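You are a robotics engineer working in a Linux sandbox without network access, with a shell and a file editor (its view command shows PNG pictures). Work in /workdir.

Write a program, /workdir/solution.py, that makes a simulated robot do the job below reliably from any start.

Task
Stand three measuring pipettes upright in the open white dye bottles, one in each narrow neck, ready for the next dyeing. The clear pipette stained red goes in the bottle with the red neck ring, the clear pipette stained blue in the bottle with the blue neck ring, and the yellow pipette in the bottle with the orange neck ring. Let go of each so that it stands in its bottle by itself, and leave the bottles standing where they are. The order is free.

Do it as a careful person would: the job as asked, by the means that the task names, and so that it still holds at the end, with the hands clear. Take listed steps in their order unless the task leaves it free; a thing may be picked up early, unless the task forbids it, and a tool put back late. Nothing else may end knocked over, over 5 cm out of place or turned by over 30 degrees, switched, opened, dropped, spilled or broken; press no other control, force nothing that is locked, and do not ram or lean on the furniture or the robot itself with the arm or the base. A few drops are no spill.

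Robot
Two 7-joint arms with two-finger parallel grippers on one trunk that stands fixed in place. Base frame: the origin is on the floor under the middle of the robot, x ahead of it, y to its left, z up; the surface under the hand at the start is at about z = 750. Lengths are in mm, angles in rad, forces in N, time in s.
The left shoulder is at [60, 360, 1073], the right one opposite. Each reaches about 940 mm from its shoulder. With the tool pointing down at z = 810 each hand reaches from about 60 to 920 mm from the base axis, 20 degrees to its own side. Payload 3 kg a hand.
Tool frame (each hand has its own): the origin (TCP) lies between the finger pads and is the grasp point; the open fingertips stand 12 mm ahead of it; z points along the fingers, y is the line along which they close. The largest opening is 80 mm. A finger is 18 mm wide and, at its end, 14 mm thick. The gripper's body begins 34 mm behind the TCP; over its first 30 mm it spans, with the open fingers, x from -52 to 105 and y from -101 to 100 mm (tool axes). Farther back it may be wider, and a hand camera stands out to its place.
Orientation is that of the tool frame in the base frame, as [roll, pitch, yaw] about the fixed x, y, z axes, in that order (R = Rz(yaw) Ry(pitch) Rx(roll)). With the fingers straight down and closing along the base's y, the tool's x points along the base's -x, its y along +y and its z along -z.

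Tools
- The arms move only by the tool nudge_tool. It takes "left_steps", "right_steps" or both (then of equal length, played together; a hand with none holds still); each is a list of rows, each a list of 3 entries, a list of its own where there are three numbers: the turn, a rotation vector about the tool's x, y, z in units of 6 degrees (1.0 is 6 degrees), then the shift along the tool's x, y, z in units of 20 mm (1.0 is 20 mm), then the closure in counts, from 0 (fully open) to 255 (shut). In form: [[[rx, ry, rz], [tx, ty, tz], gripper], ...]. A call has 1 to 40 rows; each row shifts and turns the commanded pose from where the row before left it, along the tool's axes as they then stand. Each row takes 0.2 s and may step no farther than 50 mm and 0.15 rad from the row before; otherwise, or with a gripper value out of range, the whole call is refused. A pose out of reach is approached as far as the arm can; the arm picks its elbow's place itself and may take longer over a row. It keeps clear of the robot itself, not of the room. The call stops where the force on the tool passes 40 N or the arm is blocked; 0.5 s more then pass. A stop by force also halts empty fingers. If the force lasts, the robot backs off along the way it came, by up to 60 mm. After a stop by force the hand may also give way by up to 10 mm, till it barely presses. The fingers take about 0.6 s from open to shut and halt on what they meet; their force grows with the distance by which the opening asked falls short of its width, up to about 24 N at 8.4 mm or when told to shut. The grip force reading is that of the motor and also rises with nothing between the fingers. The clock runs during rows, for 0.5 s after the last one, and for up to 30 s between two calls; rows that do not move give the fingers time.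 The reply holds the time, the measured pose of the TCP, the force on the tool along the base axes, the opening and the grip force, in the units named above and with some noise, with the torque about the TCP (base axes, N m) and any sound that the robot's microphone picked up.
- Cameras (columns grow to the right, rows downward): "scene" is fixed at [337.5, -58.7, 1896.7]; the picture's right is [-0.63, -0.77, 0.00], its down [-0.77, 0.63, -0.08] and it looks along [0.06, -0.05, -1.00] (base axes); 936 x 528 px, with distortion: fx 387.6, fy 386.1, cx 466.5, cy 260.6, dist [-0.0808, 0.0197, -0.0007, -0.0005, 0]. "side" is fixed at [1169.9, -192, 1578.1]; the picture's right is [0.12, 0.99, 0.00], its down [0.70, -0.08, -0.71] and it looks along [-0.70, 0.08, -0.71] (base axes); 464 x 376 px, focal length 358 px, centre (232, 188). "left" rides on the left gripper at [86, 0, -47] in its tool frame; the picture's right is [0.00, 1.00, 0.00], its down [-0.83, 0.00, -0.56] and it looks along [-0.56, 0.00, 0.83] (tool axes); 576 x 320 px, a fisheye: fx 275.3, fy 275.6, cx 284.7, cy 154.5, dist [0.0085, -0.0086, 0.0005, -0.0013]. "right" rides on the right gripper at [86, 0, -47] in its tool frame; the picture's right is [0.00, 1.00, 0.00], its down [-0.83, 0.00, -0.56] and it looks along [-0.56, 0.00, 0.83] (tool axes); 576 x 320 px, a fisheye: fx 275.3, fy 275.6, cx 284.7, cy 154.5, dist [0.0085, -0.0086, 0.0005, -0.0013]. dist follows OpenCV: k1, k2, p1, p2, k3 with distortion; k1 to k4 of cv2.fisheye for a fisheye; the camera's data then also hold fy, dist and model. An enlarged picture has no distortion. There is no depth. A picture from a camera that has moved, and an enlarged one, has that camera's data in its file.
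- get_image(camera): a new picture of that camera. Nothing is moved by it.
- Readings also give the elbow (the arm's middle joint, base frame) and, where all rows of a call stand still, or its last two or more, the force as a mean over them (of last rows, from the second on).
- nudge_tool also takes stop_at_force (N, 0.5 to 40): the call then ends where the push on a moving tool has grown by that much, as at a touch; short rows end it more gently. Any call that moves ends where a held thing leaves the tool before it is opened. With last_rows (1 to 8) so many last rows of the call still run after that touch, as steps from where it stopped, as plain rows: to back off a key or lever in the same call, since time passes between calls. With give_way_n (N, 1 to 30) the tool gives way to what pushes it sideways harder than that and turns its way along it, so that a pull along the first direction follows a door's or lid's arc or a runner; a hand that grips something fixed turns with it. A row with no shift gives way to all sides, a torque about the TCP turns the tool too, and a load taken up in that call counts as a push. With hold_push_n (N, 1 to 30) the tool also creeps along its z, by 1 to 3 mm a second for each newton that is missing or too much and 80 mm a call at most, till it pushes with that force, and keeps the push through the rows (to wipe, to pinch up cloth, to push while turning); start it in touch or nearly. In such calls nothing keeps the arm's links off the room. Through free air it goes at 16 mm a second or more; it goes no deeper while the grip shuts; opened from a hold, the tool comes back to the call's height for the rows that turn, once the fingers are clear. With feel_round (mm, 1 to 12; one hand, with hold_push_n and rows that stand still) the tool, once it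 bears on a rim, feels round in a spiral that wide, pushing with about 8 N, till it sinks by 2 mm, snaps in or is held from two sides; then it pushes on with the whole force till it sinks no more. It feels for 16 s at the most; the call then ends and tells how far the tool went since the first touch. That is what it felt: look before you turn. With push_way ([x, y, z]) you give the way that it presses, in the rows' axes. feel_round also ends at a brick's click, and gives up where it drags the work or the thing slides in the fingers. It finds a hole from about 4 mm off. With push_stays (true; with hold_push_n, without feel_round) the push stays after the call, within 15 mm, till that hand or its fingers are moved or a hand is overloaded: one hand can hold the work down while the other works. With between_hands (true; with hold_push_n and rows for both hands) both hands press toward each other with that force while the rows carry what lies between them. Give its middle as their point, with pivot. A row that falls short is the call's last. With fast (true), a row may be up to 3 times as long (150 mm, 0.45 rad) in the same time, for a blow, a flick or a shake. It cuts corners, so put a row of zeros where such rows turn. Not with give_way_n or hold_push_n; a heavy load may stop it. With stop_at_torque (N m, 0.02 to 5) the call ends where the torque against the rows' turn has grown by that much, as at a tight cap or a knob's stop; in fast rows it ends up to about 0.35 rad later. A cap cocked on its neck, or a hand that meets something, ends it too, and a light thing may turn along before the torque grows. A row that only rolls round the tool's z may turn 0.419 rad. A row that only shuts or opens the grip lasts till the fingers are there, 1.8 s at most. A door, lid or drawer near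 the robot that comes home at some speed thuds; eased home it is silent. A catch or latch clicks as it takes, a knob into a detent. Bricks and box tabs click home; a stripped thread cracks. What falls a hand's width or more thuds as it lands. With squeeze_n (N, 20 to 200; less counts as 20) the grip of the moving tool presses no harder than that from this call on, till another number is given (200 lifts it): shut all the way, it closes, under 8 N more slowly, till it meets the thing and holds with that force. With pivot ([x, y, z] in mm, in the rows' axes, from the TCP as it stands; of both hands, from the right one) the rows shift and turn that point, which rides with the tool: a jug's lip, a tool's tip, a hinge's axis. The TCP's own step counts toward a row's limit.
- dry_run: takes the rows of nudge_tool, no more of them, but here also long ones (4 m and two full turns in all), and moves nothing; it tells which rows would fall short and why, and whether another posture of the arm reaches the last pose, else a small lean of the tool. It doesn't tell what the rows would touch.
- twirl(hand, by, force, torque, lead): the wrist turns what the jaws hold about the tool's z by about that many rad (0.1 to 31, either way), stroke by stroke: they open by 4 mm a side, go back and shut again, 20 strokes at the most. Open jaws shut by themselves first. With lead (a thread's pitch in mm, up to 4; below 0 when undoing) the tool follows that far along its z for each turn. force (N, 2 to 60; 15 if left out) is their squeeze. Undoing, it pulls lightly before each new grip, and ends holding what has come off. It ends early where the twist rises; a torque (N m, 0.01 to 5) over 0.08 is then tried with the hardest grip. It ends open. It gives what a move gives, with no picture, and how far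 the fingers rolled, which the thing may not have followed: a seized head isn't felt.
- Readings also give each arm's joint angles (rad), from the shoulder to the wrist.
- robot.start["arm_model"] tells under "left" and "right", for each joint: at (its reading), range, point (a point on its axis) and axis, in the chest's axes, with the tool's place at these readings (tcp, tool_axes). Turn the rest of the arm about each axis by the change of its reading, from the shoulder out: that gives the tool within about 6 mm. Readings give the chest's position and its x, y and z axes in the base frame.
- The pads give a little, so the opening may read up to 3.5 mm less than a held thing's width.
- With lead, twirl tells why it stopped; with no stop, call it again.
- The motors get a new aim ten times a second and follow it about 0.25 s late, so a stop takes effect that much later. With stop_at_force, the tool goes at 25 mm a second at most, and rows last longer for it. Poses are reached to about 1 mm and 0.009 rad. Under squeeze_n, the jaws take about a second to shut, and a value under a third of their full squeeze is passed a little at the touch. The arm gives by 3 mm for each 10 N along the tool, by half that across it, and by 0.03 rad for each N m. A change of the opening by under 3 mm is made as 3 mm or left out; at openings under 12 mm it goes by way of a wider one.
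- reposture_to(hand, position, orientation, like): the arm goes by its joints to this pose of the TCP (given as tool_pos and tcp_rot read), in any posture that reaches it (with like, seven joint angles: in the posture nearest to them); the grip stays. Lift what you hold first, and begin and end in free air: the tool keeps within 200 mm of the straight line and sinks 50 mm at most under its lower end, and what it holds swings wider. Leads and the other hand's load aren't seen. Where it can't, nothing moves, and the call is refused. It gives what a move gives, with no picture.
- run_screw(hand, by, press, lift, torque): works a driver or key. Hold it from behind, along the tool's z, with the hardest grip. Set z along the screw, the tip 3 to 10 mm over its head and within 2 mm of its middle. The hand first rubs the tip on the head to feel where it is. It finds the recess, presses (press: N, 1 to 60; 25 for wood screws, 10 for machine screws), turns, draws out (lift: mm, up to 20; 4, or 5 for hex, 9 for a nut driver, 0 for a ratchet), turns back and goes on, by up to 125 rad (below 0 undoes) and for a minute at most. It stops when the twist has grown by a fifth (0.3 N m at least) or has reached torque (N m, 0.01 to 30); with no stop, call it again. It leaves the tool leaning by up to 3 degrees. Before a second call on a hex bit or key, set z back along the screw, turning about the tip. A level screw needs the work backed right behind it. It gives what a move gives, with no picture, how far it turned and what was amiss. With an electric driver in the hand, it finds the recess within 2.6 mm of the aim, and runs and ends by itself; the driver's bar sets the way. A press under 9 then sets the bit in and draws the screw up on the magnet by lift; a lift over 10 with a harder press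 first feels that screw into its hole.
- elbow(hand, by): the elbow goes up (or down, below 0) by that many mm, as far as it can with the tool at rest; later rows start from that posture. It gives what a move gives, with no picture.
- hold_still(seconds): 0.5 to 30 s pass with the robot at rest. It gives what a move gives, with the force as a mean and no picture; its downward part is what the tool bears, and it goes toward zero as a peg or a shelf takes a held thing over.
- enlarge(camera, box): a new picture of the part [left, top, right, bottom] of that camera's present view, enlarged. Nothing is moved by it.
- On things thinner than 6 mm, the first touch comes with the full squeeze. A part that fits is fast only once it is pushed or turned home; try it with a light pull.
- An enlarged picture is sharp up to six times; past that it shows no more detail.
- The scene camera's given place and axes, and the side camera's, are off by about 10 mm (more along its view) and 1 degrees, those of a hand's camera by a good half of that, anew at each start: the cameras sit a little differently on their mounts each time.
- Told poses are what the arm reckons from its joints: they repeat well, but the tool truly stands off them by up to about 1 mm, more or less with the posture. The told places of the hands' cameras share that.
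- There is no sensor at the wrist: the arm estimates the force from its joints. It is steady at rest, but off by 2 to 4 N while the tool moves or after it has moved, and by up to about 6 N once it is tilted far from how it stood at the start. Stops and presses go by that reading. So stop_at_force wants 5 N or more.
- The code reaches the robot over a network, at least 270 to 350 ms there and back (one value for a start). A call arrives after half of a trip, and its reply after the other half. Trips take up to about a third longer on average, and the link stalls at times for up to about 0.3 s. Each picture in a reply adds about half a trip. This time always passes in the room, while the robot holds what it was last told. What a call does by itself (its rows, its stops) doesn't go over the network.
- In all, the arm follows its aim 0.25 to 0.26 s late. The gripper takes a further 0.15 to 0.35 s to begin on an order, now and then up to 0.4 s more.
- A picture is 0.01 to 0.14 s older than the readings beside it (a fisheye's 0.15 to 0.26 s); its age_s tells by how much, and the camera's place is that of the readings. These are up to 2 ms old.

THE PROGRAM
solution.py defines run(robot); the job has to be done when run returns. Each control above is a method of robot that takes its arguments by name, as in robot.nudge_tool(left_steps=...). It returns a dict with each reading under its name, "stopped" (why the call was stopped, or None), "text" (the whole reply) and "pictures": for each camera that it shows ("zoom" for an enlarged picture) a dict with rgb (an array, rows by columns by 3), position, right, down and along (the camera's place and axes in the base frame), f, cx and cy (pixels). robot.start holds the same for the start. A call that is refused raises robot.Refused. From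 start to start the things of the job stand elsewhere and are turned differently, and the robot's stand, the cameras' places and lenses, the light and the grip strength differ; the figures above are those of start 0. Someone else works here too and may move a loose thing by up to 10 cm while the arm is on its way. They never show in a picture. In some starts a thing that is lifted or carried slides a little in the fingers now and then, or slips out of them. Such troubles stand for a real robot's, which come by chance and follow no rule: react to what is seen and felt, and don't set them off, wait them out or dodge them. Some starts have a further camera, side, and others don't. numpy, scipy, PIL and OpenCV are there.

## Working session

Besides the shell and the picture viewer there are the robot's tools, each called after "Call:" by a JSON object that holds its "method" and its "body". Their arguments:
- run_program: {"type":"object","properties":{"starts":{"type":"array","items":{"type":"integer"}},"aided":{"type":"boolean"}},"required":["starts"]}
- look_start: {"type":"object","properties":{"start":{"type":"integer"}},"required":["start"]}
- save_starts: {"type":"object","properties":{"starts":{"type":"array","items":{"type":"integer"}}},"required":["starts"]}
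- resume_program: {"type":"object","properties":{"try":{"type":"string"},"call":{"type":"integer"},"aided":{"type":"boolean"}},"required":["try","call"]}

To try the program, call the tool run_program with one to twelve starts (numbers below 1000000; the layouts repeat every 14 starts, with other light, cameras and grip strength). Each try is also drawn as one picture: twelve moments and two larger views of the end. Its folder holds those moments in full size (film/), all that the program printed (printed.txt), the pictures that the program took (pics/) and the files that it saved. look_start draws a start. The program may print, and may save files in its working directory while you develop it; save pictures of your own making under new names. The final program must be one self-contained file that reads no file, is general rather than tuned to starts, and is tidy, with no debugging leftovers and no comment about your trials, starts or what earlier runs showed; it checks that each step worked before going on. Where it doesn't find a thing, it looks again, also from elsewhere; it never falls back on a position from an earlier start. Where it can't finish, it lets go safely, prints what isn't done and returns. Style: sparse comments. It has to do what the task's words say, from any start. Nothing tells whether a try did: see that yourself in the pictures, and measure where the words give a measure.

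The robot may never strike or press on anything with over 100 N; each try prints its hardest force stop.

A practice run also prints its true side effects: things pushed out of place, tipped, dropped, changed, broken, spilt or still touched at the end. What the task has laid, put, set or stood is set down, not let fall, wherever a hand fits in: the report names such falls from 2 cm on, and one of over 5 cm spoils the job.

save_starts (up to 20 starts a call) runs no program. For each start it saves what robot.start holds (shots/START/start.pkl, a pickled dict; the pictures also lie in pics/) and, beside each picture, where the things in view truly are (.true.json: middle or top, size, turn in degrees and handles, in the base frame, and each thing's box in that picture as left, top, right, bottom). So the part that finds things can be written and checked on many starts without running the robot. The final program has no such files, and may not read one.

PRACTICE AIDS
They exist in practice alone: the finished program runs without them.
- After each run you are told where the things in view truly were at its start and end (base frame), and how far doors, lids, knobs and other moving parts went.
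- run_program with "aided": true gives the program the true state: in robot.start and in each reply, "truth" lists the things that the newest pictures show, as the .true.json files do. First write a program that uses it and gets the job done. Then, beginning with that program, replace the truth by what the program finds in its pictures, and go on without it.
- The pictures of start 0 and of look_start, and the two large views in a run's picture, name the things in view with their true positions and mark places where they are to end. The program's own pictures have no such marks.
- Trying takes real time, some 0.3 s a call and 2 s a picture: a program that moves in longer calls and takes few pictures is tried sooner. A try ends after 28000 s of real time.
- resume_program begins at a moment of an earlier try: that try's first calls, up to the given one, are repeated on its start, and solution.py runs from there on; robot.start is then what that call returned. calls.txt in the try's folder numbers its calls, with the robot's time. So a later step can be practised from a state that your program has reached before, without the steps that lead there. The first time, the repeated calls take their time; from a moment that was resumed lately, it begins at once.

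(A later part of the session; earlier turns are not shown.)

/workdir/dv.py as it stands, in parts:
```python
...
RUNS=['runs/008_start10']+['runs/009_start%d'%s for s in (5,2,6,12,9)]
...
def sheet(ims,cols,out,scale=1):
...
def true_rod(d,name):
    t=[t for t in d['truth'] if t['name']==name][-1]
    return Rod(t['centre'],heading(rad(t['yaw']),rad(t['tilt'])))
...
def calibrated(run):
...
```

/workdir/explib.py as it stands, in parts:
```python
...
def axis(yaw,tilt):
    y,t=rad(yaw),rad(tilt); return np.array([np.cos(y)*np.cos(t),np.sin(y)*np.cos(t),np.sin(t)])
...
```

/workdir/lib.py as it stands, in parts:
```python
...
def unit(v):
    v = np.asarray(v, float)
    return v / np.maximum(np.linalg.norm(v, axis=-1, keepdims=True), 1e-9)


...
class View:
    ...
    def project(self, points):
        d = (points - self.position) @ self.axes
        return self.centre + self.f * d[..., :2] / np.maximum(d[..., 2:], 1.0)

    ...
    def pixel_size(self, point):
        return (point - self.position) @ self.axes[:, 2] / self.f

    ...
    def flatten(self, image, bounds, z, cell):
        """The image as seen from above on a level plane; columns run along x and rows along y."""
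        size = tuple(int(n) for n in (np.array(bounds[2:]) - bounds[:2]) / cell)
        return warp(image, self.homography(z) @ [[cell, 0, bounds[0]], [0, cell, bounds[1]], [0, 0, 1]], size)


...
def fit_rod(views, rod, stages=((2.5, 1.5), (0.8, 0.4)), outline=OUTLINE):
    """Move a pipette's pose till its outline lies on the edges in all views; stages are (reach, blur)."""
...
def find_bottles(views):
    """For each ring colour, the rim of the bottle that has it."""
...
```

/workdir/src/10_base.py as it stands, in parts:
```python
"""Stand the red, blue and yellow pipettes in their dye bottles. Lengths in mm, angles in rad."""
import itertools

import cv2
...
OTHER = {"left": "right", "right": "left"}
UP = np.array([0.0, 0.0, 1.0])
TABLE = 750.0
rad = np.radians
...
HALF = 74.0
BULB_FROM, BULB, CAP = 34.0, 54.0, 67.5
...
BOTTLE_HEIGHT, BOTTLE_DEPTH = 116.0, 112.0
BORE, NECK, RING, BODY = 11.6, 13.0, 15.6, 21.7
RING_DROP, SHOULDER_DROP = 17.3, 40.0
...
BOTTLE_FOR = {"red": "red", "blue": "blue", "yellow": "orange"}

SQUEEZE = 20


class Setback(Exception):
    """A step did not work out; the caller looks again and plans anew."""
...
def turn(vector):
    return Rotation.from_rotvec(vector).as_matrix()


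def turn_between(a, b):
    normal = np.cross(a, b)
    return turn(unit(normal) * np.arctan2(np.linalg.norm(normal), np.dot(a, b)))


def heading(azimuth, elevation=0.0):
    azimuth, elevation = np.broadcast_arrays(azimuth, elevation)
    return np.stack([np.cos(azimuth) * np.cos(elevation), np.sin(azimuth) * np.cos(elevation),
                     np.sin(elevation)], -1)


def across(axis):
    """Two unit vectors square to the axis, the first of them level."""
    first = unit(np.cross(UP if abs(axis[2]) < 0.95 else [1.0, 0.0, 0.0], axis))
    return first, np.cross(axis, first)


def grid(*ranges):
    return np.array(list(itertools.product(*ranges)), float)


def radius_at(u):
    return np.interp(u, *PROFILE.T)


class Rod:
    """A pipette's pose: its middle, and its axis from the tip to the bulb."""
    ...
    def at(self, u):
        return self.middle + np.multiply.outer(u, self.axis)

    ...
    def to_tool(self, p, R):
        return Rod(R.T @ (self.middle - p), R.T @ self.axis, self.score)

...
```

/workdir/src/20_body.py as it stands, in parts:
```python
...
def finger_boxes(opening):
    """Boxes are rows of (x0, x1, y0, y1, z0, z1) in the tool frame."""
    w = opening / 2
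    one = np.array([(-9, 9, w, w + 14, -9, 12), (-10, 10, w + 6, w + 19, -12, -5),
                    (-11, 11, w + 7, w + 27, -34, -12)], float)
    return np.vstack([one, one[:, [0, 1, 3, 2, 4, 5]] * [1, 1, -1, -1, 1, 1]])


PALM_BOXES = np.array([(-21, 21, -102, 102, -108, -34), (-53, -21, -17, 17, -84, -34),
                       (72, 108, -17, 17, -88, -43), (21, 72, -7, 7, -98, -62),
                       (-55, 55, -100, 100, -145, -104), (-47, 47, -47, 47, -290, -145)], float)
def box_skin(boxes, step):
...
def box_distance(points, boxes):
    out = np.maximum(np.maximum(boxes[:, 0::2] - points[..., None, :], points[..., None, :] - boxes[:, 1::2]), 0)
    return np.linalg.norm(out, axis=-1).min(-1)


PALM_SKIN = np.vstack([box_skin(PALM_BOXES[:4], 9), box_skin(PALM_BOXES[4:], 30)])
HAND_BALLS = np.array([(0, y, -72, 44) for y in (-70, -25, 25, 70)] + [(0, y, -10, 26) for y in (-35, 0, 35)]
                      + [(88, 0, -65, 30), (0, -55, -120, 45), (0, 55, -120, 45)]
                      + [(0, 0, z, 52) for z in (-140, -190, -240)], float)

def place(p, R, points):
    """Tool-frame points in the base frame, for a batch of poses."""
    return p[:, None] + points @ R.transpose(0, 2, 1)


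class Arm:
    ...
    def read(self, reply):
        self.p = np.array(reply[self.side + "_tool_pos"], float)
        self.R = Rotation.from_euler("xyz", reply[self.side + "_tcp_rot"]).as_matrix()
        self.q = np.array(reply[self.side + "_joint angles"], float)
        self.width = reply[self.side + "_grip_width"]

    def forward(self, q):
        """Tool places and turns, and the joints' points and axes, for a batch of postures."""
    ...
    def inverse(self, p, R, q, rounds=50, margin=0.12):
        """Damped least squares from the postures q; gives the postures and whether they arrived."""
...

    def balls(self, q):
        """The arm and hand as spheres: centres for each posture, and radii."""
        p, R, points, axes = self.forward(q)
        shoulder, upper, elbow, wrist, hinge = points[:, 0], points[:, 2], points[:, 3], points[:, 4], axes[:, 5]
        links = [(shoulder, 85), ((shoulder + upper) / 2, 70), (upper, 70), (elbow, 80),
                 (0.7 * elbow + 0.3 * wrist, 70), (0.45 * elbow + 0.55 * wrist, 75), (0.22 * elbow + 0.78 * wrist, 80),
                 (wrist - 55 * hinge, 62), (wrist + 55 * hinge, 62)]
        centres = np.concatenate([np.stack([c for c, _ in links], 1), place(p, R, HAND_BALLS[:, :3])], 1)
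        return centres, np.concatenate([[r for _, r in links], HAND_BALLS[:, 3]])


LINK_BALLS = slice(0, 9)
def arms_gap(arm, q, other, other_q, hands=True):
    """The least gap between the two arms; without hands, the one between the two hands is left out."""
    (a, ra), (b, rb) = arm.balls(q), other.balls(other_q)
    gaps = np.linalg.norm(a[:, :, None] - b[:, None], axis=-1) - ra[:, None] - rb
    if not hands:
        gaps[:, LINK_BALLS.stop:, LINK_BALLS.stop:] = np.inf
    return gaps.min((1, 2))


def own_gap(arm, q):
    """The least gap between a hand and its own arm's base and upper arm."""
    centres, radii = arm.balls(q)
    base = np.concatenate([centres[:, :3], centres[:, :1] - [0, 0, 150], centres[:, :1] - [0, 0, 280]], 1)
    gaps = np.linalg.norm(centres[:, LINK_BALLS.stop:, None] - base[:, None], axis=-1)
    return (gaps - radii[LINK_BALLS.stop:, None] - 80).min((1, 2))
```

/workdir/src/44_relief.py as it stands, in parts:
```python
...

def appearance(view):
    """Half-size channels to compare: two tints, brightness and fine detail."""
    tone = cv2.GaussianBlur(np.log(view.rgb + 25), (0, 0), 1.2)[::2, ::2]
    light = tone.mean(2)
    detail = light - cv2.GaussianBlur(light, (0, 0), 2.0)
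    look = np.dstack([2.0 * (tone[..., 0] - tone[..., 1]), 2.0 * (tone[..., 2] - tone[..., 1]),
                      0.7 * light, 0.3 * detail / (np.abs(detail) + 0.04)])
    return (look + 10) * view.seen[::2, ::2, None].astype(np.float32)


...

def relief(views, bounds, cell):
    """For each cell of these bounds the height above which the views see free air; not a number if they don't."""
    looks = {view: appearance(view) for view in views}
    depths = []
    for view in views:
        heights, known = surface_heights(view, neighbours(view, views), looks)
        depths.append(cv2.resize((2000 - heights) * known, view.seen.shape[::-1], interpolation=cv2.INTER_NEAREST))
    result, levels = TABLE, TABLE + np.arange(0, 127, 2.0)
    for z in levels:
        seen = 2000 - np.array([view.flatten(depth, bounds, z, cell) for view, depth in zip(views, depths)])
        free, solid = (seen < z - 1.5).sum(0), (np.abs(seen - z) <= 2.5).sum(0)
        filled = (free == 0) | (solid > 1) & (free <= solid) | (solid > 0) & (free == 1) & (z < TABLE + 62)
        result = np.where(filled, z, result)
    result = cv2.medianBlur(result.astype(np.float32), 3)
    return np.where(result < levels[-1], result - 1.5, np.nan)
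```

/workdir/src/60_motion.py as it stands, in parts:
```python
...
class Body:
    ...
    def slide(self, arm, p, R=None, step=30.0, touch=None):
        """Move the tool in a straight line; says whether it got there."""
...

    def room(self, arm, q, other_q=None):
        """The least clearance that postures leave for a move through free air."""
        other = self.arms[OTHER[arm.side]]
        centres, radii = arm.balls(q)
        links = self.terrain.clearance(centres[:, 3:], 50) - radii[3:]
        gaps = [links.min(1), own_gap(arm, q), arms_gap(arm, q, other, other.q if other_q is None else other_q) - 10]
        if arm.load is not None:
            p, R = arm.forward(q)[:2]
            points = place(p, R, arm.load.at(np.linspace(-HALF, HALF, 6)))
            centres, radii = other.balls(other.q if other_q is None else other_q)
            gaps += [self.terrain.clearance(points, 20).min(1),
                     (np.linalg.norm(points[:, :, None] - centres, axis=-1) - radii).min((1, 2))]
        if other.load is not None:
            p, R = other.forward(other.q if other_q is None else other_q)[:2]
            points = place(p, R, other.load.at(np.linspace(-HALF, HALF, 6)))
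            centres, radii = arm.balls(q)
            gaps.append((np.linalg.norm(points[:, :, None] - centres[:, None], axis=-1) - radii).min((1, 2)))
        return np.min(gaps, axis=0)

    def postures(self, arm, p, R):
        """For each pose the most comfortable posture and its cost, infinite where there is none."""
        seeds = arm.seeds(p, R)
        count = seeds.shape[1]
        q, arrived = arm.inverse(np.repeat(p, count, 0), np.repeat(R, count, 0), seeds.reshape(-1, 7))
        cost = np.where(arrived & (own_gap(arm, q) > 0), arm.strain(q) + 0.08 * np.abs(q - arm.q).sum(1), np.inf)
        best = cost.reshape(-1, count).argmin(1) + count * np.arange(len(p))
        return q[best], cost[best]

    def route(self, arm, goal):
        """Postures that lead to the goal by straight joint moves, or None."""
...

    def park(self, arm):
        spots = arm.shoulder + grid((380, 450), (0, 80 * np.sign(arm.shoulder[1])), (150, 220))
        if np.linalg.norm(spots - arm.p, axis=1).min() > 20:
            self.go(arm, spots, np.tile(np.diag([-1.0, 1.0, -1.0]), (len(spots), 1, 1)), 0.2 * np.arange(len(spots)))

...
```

View /workdir/v/a.png

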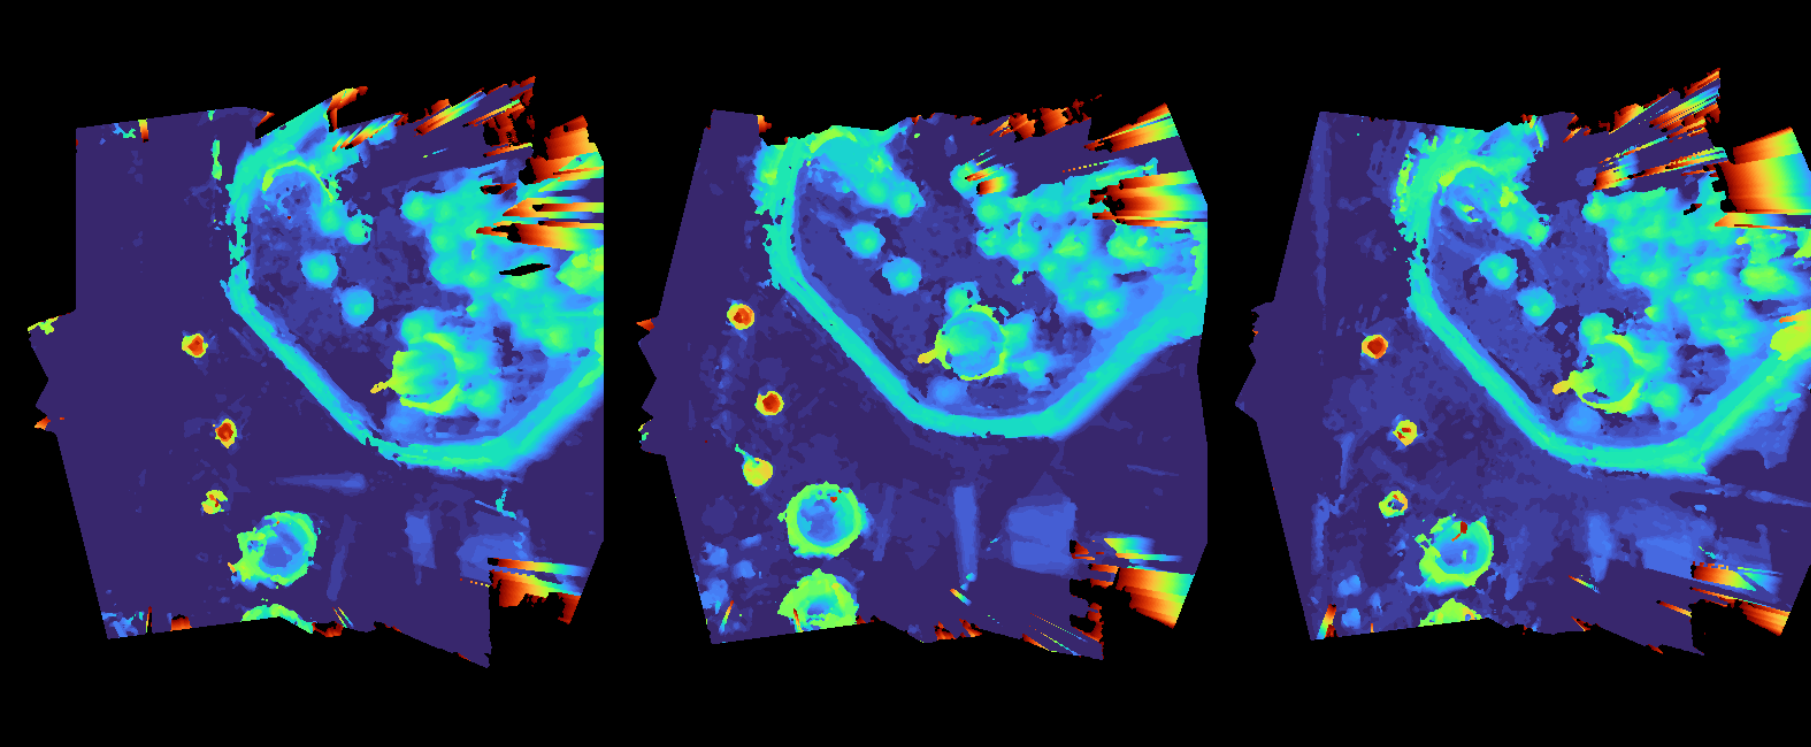

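```bash
cd /workdir && python3 - <<'EOF'
s=open('/workdir/src/44_relief.py').read()
old=s[s.index("    result, levels = TABLE"):]
new='''    result = TABLE
    for z in TABLE + np.arange(0, 127, 2.0):
        seen = 2000 - np.array([view.flatten(depth, bounds, z, cell) for view, depth in zip(views, depths)])
        free, solid = (seen < z - 1.5).sum(0), (np.abs(seen - z) <= 2.5).sum(0)
        filled = (free == 0) | (solid > 1) & (free <= solid) | (solid > 0) & (free == 1) & (z < TABLE + 62)
        result = np.where(filled, z, result)
    result = cv2.medianBlur(result.astype(np.float32), 3)
    witnesses = np.min([sum(view.flatten(view.seen, bounds, level, cell) for view in views) for level in (TABLE, z)], 0)
    return np.where((witnesses > 1) & (result < z), result - 1.5, np.nan)
'''
s=s.replace(old,new)
open('/workdir/src/44_relief.py','w').write(s)
EOF
cat > src/50_terrain.py <<'EOF'


# ---------------------------------------------------------------- what stands on the table

class Terrain:
    """Heights over the table. What has not been measured counts as cluttered, more so far from the work."""

    CELL = 2.0
    ORIGIN = np.array([0.0, -900.0])
    SHAPE = (900, 650)

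    def __init__(self):
        self.y, self.x = np.indices(self.SHAPE) * self.CELL + self.ORIGIN[::-1, None, None]
        self.measured = np.full(self.SHAPE, np.nan, np.float32)
        self.bottles, self.filled, self.work = {}, set(), []
        self.spread = {}

    def changed(self):
        self.spread = {}

    def cells(self, points):
        cells = np.rint((np.asarray(points)[..., :2] - self.ORIGIN) / self.CELL).astype(int)
        cells = np.clip(cells, 0, np.array(self.SHAPE[::-1]) - 1)
        return cells[..., 1], cells[..., 0]

    def measure(self, views, middle, reach):
        rows, columns = self.cells([middle[:2] - reach, middle[:2] + reach])
        heights = relief(views, (self.ORIGIN + self.CELL * np.column_stack([columns, rows])).ravel(), self.CELL)
        np.copyto(self.measured[slice(*rows), slice(*columns)], heights, where=~np.isnan(heights))
        self.changed()

    def leave_out(self, rod):
        """Put in the pipette's place what lies on either side of it, and level the ground that it lies on."""
        side, width = across(rod.axis)[0], 14.0
        offsets = np.dstack([self.x - rod.middle[0], self.y - rod.middle[1]])
        u, v = offsets @ rod.axis[:2] / (rod.axis[:2] @ rod.axis[:2]), offsets @ side[:2]
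        ground = np.clip(rod.at(BULB)[2] - radius_at(BULB), TABLE - 1, TABLE + 4)
        self.measured[(self.measured < ground + 5.5) & (np.hypot(u, v) < 200)] = ground
        strip = (np.abs(u) < HALF + 10) & (np.abs(v) < width)
        u, share = u[strip], 0.5 + 0.5 * v[strip] / width
        left, right = (self.measured[self.cells(rod.at(u) + sign * width * side)] for sign in (1, -1))
        under = np.maximum(rod.at(u)[:, 2] - radius_at(u), ground)
        beside = np.minimum(share * left + (1 - share) * right, self.measured[strip])
        self.measured[strip] = np.where(np.abs(v[strip]) < 8, np.fmin(beside, under), beside)
        self.changed()

    def heights(self, reach):
        """The highest thing within that reach of each cell."""
        if reach not in self.spread:
            size = 2 * int(round(reach / self.CELL)) + 1
            disc = cv2.getStructuringElement(cv2.MORPH_ELLIPSE, (size, size))
            self.spread[reach] = cv2.dilate(self.heights(0), disc) if reach else self.compose()
        return self.spread[reach]

    def compose(self):
        away = np.full(self.SHAPE, np.inf)
        for point in self.work + list(self.bottles.values()):
            away = np.minimum(away, np.hypot(self.x - point[0], self.y - point[1]))
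        heights = TABLE + np.interp(away, (130, 170, 240, 300), (60, 120, 120, 265))
        heights = np.where(np.isnan(self.measured), heights, self.measured)
        for colour, rim in self.bottles.items():
            r = np.hypot(self.x - rim[0], self.y - rim[1])
            shape = rim[2] - np.interp(r, (NECK, NECK + 1, RING + 1, BODY + 1), (0, 15, 17, SHOULDER_DROP - 6))
            heights = np.where(r < BODY + 1, shape, heights)
            heights[r < BODY + 9] = np.minimum(heights, shape)[r < BODY + 9]
            if colour in self.filled:
                heights[r < BODY] = rim[2] + 2 * HALF - BOTTLE_DEPTH + 6
        return heights.astype(np.float32)

    def clearance(self, points, reach):
        return points[..., 2] - self.heights(reach)[self.cells(points)]
EOF
python3 - <<'EOF'
s=open('/workdir/src/60_motion.py').read()
i=s.index("    def room("); j=s.index("    def postures(")
s=s[:i]+'''    def room(self, arm, q, other_q=None):
        """The least clearance that postures leave for a move through free air, above where a bottle might stand."""
        other = self.arms[OTHER[arm.side]]
        centres, radii = arm.balls(q, with_load=True)
        above = np.minimum(self.terrain.clearance(centres, 50), centres[..., 2] - TABLE - BOTTLE_HEIGHT) - radii
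        loads = slice(LINK_BALLS.stop + len(HAND_BALLS), None)
        above[:, loads] = np.minimum(self.terrain.clearance(centres, 16), centres[..., 2] - TABLE - BOTTLE_HEIGHT)[:, loads]
        gap = arms_gap(arm, q, other, other.q if other_q is None else other_q)
        return np.min([above[:, 3:].min(1), own_gap(arm, q), gap - 10], axis=0)

    def link_room(self, arm, q):
        """The least clearance of the forearm and wrist, for postures with the hand down among the things."""
        centres, radii = arm.balls(q)
        return (self.terrain.clearance(centres, 50) - radii)[:, 3:LINK_BALLS.stop].min(1)

    def skin_room(self, p, R, skin, reach):
        return self.terrain.clearance(place(p, R, skin), reach).min(1)

'''+s[j:]
i=s.index("    def park(")
s=s[:i]+'''    def standoff(self, arm, p, R, q, way):
        """The nearest posture with free air round it, straight along that way from the pose; or None."""
        distances = np.arange(0, 261, 20.0)
        postures, arrived = arm.inverse(p + distances[:, None] * way, R, np.tile(q, (len(distances), 1)))
        good = np.minimum.accumulate(arrived) & (self.room(arm, postures) > 14)
        return postures[good.argmax()] if good.any() else None

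    def withdraw(self, arm, way=UP):
        """Slide out into free air."""
        if self.room(arm, arm.q[None])[0] < 8:
            posture = self.standoff(arm, arm.p, arm.R, arm.q, way)
            self.slide(arm, arm.p + 60 * way if posture is None else arm.forward(posture)[0][0], step=20.0)

'''+s[i:]
open('/workdir/src/60_motion.py','w').write(s)

s=open('/workdir/src/20_body.py').read()
s=s.replace('''    def balls(self, q):
        """The arm and hand as spheres: centres for each posture, and radii."""''','''    def balls(self, q, with_load=False):
        """The arm, the hand and what it holds as spheres: centres for each posture, and radii."""''')
s=s.replace('''        centres = np.concatenate([np.stack([c for c, _ in links], 1), place(p, R, HAND_BALLS[:, :3])], 1)
        return centres, np.concatenate([[r for _, r in links], HAND_BALLS[:, 3]])
''','''        hand = HAND_BALLS
        if with_load and self.load:
            hand = np.vstack([hand, np.column_stack([self.load.at(np.linspace(-HALF, HALF, 7)), np.full(7, 8)])])
        centres = np.concatenate([np.stack([c for c, _ in links], 1), place(p, R, hand[:, :3])], 1)
        return centres, np.concatenate([[r for _, r in links], hand[:, 3]])
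''')
s=s.replace("(a, ra), (b, rb) = arm.balls(q), other.balls(other_q)","(a, ra), (b, rb) = arm.balls(q, with_load=True), other.balls(other_q, with_load=True)")
s=s.replace('''def place(p, R, points):''','''def finger_skin(opening, closed=None):
    """Points on the fingers, and with closed on all that they sweep while shutting so far."""
    openings = [opening] if closed is None else np.linspace(closed, opening, 3)
    return np.vstack([box_skin(finger_boxes(width), 4.5) for width in openings])


def hand_boxes(opening):
    return np.vstack([finger_boxes(opening), PALM_BOXES])


def place(p, R, points):''')
open('/workdir/src/20_body.py','w').write(s)
EOF
cat > src/70_plans.py <<'EOF'


# ---------------------------------------------------------------- choosing grips and poses

def grips_on(rod, u, slant, roll, flip):
    """Tool poses that pinch the pipette at u, and the ways of approach square to it.

    At no slant the fingers point along the pipette to its tip, with no roll they come from above,
    and with a positive flip the camera is on the tip's side."""
    u, slant, roll, flip = (np.asarray(part, float)[:, None] for part in np.broadcast_arrays(u, slant, roll, flip))
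    level, upper = across(rod.axis)
    inward = -np.cos(roll) * upper - np.sin(roll) * level
    z = np.sin(slant) * inward - np.cos(slant) * rod.axis
    x = -flip * (np.sin(slant) * rod.axis + np.cos(slant) * inward)
    return rod.at(u[:, 0]), np.stack([x, np.cross(z, x), z], -1), inward


def poses_holding(load, middles, axes, spins):
    """Tool poses that give a held pipette these middles and axes, each with its spin about the axis."""
    middles, axes, spins = np.broadcast_arrays(middles, axes, np.asarray(spins)[:, None])
    R = turn(axes * spins) @ np.array([turn_between(load.axis, axis) for axis in axes])
    return middles - R @ load.middle, R


def second_grips(load):
    """Where the other hand can take a held pipette by its bulb: poses in the holder's tool frame, and costs."""
    rolls = rad(np.arange(0, 360, 30))
    level, upper = across(load.axis)
    first = np.arctan2(level[1], upper[1])
    p, R, _ = grips_on(load, BULB_GRIP + 2, 0.0, first + rolls, 1.0)
    skin = np.vstack([PALM_SKIN, finger_skin(TAKING_OPENING, 6)])
    boxes = np.vstack([hand_boxes(40), finger_boxes(6)])
    gaps = np.min([box_distance(place(p + shift, R, skin), boxes).min(1)
                   for shift in (0, 40 * load.axis, 40 * UP)], axis=0)
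    cost = 0.8 * np.abs(np.sin(rolls)) + 0.1 * np.maximum(14 - gaps, 0)
    return p[gaps > 5], R[gaps > 5], cost[gaps > 5]


class Planner(Body):
    """Chooses among sampled poses by cost; after setbacks the costs are jittered so that other ones get a turn."""

    def __init__(self, robot):
        super().__init__(robot)
        self.jitter = 0.0

    def shaken(self, cost):
        return cost + self.jitter * self.random.random(cost.shape)

    def working_postures(self, arm, p, R):
        q, cost = self.postures(arm, p, R)
        other = self.arms[OTHER[arm.side]]
        return q, np.where((self.link_room(arm, q) > 5) & (arms_gap(arm, q, other, other.q) > 15), cost, np.inf)

    def plan_standing(self, arm, load, rim):
        """Poses with the pipette upright in the bottle, the best first: costs, places, turns, postures and falls."""
        spins = rad(np.arange(0, 360, 15))
        p, R = poses_holding(load, rim + (HALF - BOTTLE_DEPTH + 2) * UP, UP, spins)
        fall = np.maximum(3 - self.skin_room(p, R, finger_skin(RELEASE_OPENING, 6), 2), 0)
        p = p + fall[:, None] * UP
        path = (p, p - 25 * R[:, :, 2], p - RETREAT * R[:, :, 2])
        hard = np.min([self.skin_room(spot, R, PALM_SKIN, 6) for spot in path], axis=0)
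        soft = np.min([self.skin_room(spot, R, PALM_SKIN, 20) for spot in path], axis=0)
        q, cost = self.working_postures(arm, p, R)
        for shift in ((BOTTLE_DEPTH + HOVER) * UP, -RETREAT * R[:, :, 2]):
            cost[~arm.inverse(p + shift, R, q)[1]] = np.inf
        cost = np.where((hard > 5) & (fall < 42), cost + 0.05 * np.clip(15 - soft, 0, 20) + 0.1 * fall, np.inf)
        order = np.argsort(self.shaken(cost))
        return cost[order], p[order], R[order], q[order], fall[order]

    def free_grips(self, rod):
        """Grips on a lying pipette that leave the hand clear of the things round it."""
        slants, rolls, flips = rad([30, 45, 60, 75, 90]), rad([0, -12, 12, -24, 24, -36, 36]), (1, -1)
        rows = np.vstack([grid([BULB_GRIP], slants, rolls, flips),
                          grid((-38, -28, -18, -6, 6), rad([60, 75, 90, 105, 120]), rolls, flips)])
        p, R, inward = grips_on(rod, *rows.T)
        bite = 12 * np.sin(rows[:, 1]) + 9 * np.abs(np.cos(rows[:, 1]))
        found = []
        for opening, surcharge in ((34.0, 0.0), (24.0, 0.5)):
            skin = np.vstack([finger_skin(opening), finger_skin(2 * radius_at(BULB))])
            shallow = np.maximum(0.8 - self.skin_room(p, R, skin, 2), 0) / -inward[:, 2]
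            for i in np.nonzero(bite - shallow > np.where(rows[:, 0] > BULB_FROM, 4.5, 2.8))[0]:
                spot = p[i] - shallow[i] * inward[i]
                path, turns = spot - np.outer((0, APPROACH / 2, APPROACH), inward[i]), np.tile(R[i], (3, 1, 1))
                load = rod.to_tool(spot, R[i])
                if (self.skin_room(path, turns, PALM_SKIN, 4).min() < 3
                        or self.skin_room(path[1:], turns[1:], skin, 2).min() < 1
                        or box_distance(load.at(np.linspace(-HALF, HALF, 38)), PALM_BOXES).min() < 10):
                    continue
                tight = (np.clip(10 - self.skin_room(path[:1], turns[:1], PALM_SKIN, 12)[0], 0, 15) / 15
                         + np.clip(-self.skin_room(path[:1], turns[:1], skin, 6)[0], 0, 6) / 8)
                cost = surcharge + tight + 0.25 * max(8 - bite[i] + shallow[i], 0) + 1.5 * rows[i, 2] ** 2
                found.append(Grip(cost, spot, R[i], inward[i], opening, load, tuple(rows[i, [0, 1, 3]])))
        return found

    def plan_grip(self, rod, rim):
        """The hand, the grip and the posture above it that lead to the bottle most easily."""
        grips = self.free_grips(rod)
        if not grips:
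            raise Setback("no grip has room round the pipette")
        options = []
        for arm in self.arms.values():
            q, cost = self.working_postures(arm, np.array([g.p for g in grips]), np.array([g.R for g in grips]))
            cost = self.shaken(cost + [grip.cost for grip in grips])
            onward = {}
            for i in np.argsort(cost)[:np.isfinite(cost).sum()]:
                grip = grips[i]
                if grip.kind not in onward and grip.kind[0] > BULB_FROM:
                    onward[grip.kind] = self.plan_standing(arm, grip.load, rim)[0][0]
                elif grip.kind not in onward and len(onward) < 24:
                    onward[grip.kind] = HANDOVER_COST + min(second_grips(grip.load)[2], default=np.inf)
                options.append((cost[i] + onward.get(grip.kind, np.inf), arm, grip, q[i]))
        for cost, arm, grip, q in sorted(options, key=lambda option: option[0])[:25]:
            arm.load = grip.load
            posture = self.standoff(arm, grip.p - APPROACH * grip.inward, grip.R, q, UP)
            arm.load = None
            if np.isfinite(cost) and posture is not None and self.route(arm, posture) is not None:
                return arm, grip, posture
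        raise Setback("neither hand reaches a grip on the pipette")

    def plan_handover(self, giver, taker):
        """The giver's posture, the taker's posture, and the taker's pose in the giver's tool frame."""
        grips = second_grips(giver.load)
        x, z, swerve, rise, spins = grid((480, 580), (TABLE + 215, TABLE + 270), rad([-30, 0, 30]), rad([30, 55]),
                                         rad(np.arange(0, 360, 30))).T
        axes = heading(np.sign(taker.shoulder[1]) * np.pi / 2 + swerve, rise)
        p, R = poses_holding(giver.load, np.column_stack([x, 0.1 * giver.shoulder[1] + 0 * x, z]), axes, spins)
        q, cost = self.postures(giver, p, R)
        cost = self.shaken(np.where(self.room(giver, q) > 14, cost + (z - z.min()) / 200, np.inf))
        pairs = grid(np.argsort(cost)[:min(np.isfinite(cost).sum(), 50)], range(len(grips[0]))).astype(int)
        if len(pairs):
            i, j = pairs.T
            other_q, other_cost = self.postures(taker, p[i] + np.einsum("nij,nj->ni", R[i], grips[0][j]), R[i] @ grips[1][j])
            clear = (arms_gap(giver, q[i], taker, other_q, hands=False) > 20) & (self.link_room(taker, other_q) > 30)
            total = np.where(clear, cost[i] + other_cost + grips[2][j], np.inf)
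            best = total.argmin()
            if np.isfinite(total[best]):
                return q[i[best]], other_q[best], grips[0][j[best]], grips[1][j[best]]
        raise Setback("the hands find no way to pass the pipette")
EOF
python3 - <<'EOF'
s=open('/workdir/src/10_base.py').read()
s=s.replace("SQUEEZE = 20\n",'''# Handling: where the bulb is held, finger openings, and the lengths of the short straight moves.
BULB_GRIP = 56.0
TAKING_OPENING, RELEASE_OPENING = 40.0, 48.0
APPROACH, HOVER, RETREAT = 24.0, 20.0, 50.0
SQUEEZE, TOUCH = 20, 6
HANDOVER_COST = 4.0

Grip = collections.namedtuple("Grip", "cost p R inward opening load kind")
''').replace("import itertools\n","import collections\nimport itertools\n")
open('/workdir/src/10_base.py','w').write(s)
EOF
cat > t_plan.py <<'EOF'
from dv import *
import time
class Fake:
    def __init__(s,start): s.start=start
def setup(run):
    import os
    d,c,sv,cl=calibrated(run)
    P=Planner(Fake(d['start'])); P.cameras=c
    for arm in P.arms.values():
        spot=arm.shoulder+[380,0,150]; q,_=P.postures(arm,spot[None],np.diag([-1.,1,-1])[None]); arm.q=q[0]; arm.p=spot; arm.R=np.diag([-1.,1,-1])
    f=run+'/terr.pkl'
    if not os.path.exists(f):
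        P.terrain.bottles=find_bottles(sv); P.terrain.measure(sv,np.array([640,0.]),600); out={}; base=P.terrain.measured.copy()
        for n in cl:
            P.terrain.measured=base.copy(); r=fit_rod(cl[n],true_rod(d,n)); P.terrain.measure(cl[n],r.at(30.),190); out[n]=(r.middle,r.axis,P.terrain.measured.copy())
        pickle.dump((P.terrain.bottles,out),open(f,'wb'))
    P.terrain.bottles,out=pickle.load(open(f,'rb'))
    P.terrain.work=[o[0] for o in out.values()]
    return P,out
if __name__=='__main__':
  for run in RUNS:
    P,out=setup(run)
    for n,(m,a,H) in out.items():
        r=Rod(m,a); P.terrain.measured=H.copy(); P.terrain.leave_out(r)
        rim=P.terrain.bottles[BOTTLE_FOR[n.split('-')[0].split()[0]]]
        t=time.time()
        try:
            arm,g,q=P.plan_grip(r,rim)
            s='%s u=%d a=%d flip=%d roll=%d open=%d cost %.2f off %.1f'%(arm.side,g.kind[0],np.degrees(g.kind[1]),g.kind[2],np.degrees(np.arcsin(g.R[2,1])),g.opening,g.cost,np.linalg.norm(g.p-r.at(g.kind[0])))
            t=time.time()-t
            if g.kind[0]>34:
                c,p,R,q,fall=P.plan_standing(arm,g.load,rim); s+=' stand %.2f z=%s fall %.1f n=%d'%(c[0],R[0][:,2],fall[0],np.isfinite(c).sum())
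            else:
                arm.load=g.load; t2=time.time(); h=P.plan_handover(arm,P.arms[OTHER[arm.side]]); s+=' handover %.1fs %s'%(time.time()-t2,arm.forward(h[0])[0][0]); arm.load=None
        except Setback as e: s=str(e); t=time.time()-t
        print(run[-7:],n[:4],'%.1fs'%t,s)
EOF
python3 t_plan.py
```

```text
start10 yell 0.1s no grip has room round the pipette
start10 red- 1.1s left u=56 a=59 flip=1 roll=0 open=34 cost 0.00 off 0.5 stand 0.45 z=[-0.75 -0.43 -0.5 ] fall 0.0 n=11
start10 blue 0.7s neither hand reaches a grip on the pipette
_start5 yell 0.1s no grip has room round the pipette
_start5 red- 2.1s left u=56 a=59 flip=1 roll=0 open=34 cost 0.00 off 3.0 stand 0.46 z=[-0.75 -0.43 -0.5 ] fall 0.0 n=12
_start5 blue 3.1s right u=56 a=75 flip=1 roll=0 open=34 cost 1.00 off 0.0 stand 0.46 z=[-0.93 -0.25 -0.26] fall 0.0 n=6
_start2 yell 0.3s left u=-28 a=119 flip=-1 roll=0 open=34 cost 2.28 off 12.0 handover 0.4s [484.24  61.27 948.52]
_start2 red- 1.9s left u=56 a=75 flip=-1 roll=0 open=34 cost 0.00 off 5.2 stand 0.62 z=[-0.68 -0.68 -0.26] fall 0.0 n=5
_start2 blue 3.1s right u=-18 a=105 flip=-1 roll=11 open=34 cost 0.61 off 3.4 handover 0.4s [481.56 -48.82 951.99]
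_start6 yell 0.1s no grip has room round the pipette
_start6 red- 2.5s left u=56 a=45 flip=1 roll=0 open=34 cost 0.00 off 0.0 stand 0.38 z=[-0.71  0.   -0.71] fall 0.0 n=21
_start6 blue 2.9s right u=-38 a=75 flip=1 roll=-23 open=34 cost 0.74 off 6.9 handover 0.4s [561.54 -67.36 952.01]
start12 yell 0.1s no grip has room round the pipette
start12 red- 1.3s left u=56 a=59 flip=1 roll=0 open=34 cost 0.00 off 3.7 stand 0.44 z=[-0.75 -0.43 -0.5 ] fall 0.0 n=15
start12 blue 3.1s right u=-18 a=105 flip=-1 roll=11 open=34 cost 0.47 off 2.6 handover 0.4s [481.17 -48.19 951.56]
_start9 yell 0.1s no grip has room round the pipette
_start9 red- 1.6s left u=56 a=45 flip=1 roll=0 open=34 cost 0.01 off 0.0 stand 0.39 z=[-0.61  0.35 -0.71] fall 0.0 n=22
_start9 blue 3.0s right u=-18 a=105 flip=-1 roll=0 open=34 cost 0.00 off 0.0 handover 0.4s [479.99 -46.32 950.25]
```

```bash
cd /workdir && cat > t_plan2.py <<'EOF'
from t_plan import *
ims=[]
for run in RUNS:
    P,out=setup(run)
    for n,(m,a,H) in out.items():
        r=Rod(m,a); P.terrain.measured=H.copy(); P.terrain.leave_out(r)
        U,V=np.meshgrid(np.arange(-100,140,.8),np.arange(-70,70,.8))
        l=across(a)[0]; pts=m+U[...,None]*unit(a*[1,1,0])+V[...,None]*l
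        h=P.terrain.heights(0)[P.terrain.cells(pts)]
        k=12 if n[0]=='y' else 2.8
        ims.append(cv2.applyColorMap(np.clip((h-747)*k,0,255).astype(np.uint8),cv2.COLORMAP_TURBO)[...,::-1])
        if n[0]=='y': print(r.at(BULB)[2])
sheet(ims,6,'v/a.png')
EOF
python3 t_plan2.py
```

```text
754.2521083211265
756.1999760982832
758.1758084811969
757.44241448175
756.5905807494411
756.0255805234708
```

View /workdir/v/a.png

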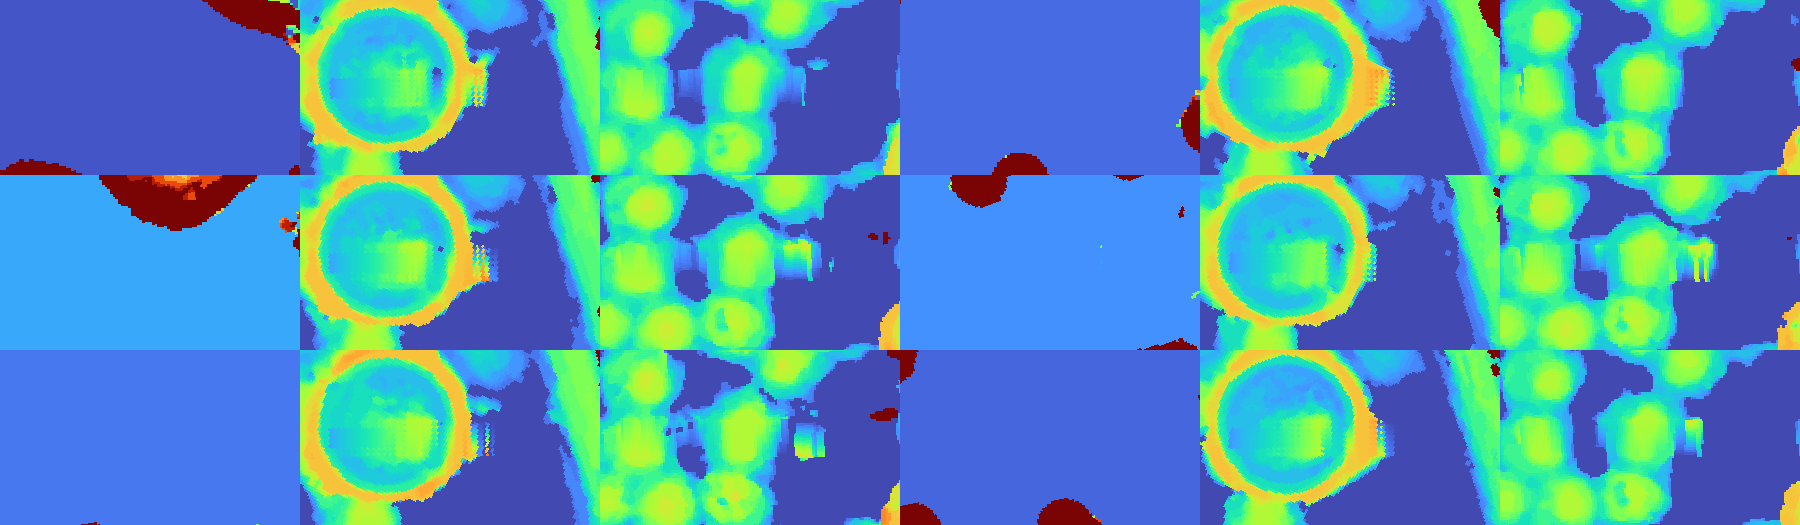

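```bash
cd /workdir && python3 - <<'EOF'
s=open('/workdir/src/44_relief.py').read()
s=s.replace('''def appearance(view):
    """Half-size channels to compare: two tints, brightness and fine detail."""
''','''def appearance(view, hidden):
    """Half-size channels to compare: two tints, brightness and fine detail; zero where a thing is to be ignored."""
    seen = view.seen.copy()
    for rod in hidden:
        for u in np.arange(-HALF, HALF, 2.0):
            radius = (radius_at(u) + 2.5) / view.pixel_size(rod.at(u))
            cv2.circle(seen, tuple(int(v) for v in np.rint(view.project(rod.at(u)))), int(radius) + 2, 0, -1)
''')
s=s.replace("return (look + 10) * view.seen[::2, ::2, None].astype(np.float32)","return (look + 10) * seen[::2, ::2, None].astype(np.float32)")
s=s.replace("def relief(views, bounds, cell):","def relief(views, bounds, cell, hidden):").replace("appearance(view) for","appearance(view, hidden) for")
s=s.replace("""        result = np.where(filled, z, result)
""","""        for rod in hidden:
            offsets = np.dstack([x, y, np.full(x.shape, z)]) - rod.middle
            along = np.clip(offsets @ rod.axis, -HALF, HALF)
            filled &= np.linalg.norm(offsets - along[..., None] * rod.axis, axis=2) > radius_at(along) + 7
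        result = np.where(filled, z, result)
""")
s=s.replace("""    result = TABLE
""","""    result = TABLE
    x, y = np.meshgrid(np.arange(bounds[0], bounds[2], cell), np.arange(bounds[1], bounds[3], cell))
""")
open('/workdir/src/44_relief.py','w').write(s)
s=open('/workdir/src/50_terrain.py').read()
s=s.replace("def measure(self, views, middle, reach):","def measure(self, views, middle, reach, hidden=()):")
s=s.replace("""        heights = relief(views, (self.ORIGIN + self.CELL * np.column_stack([columns, rows])).ravel(), self.CELL)
""","""        bounds = (self.ORIGIN + self.CELL * np.column_stack([columns, rows])).ravel()
        heights = relief(views, bounds, self.CELL, hidden)
""")
s=s.replace("across(rod.axis)[0], 14.0","across(rod.axis)[0], 11.0")
open('/workdir/src/50_terrain.py','w').write(s)
EOF
sed -i 's/r.at(30.),190)/r.at(30.),190,[r])/' t_plan.py; rm runs/*/terr.pkl; python3 t_plan2.py; python3 -c "
from t_plan import *
P,out=setup(RUNS[0]); m,a,H=out[NAMES[0]]; r=Rod(m,a); P.terrain.measured=H.copy(); P.terrain.leave_out(r)
p,R,n=grips_on(r,[56],np.pi/2,0,1); print(p,R,n)
print(P.skin_room(p,R,finger_skin(34),2),P.skin_room(p,R,PALM_SKIN,4))
print(P.terrain.heights(2)[P.terrain.cells(p)])
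"
```

```text
754.2521083211265
756.1999760982832
758.1758084811969
757.44241448175
756.5905807494411
756.0255805234708
[[709.74 185.3  754.32]] [[[-1.   -0.02  0.03]
  [-0.02  1.    0.  ]
  [-0.03  0.   -1.  ]]] [[ 0.03  0.   -1.  ]]
[-6.97] [-5.5]
[749.]
```

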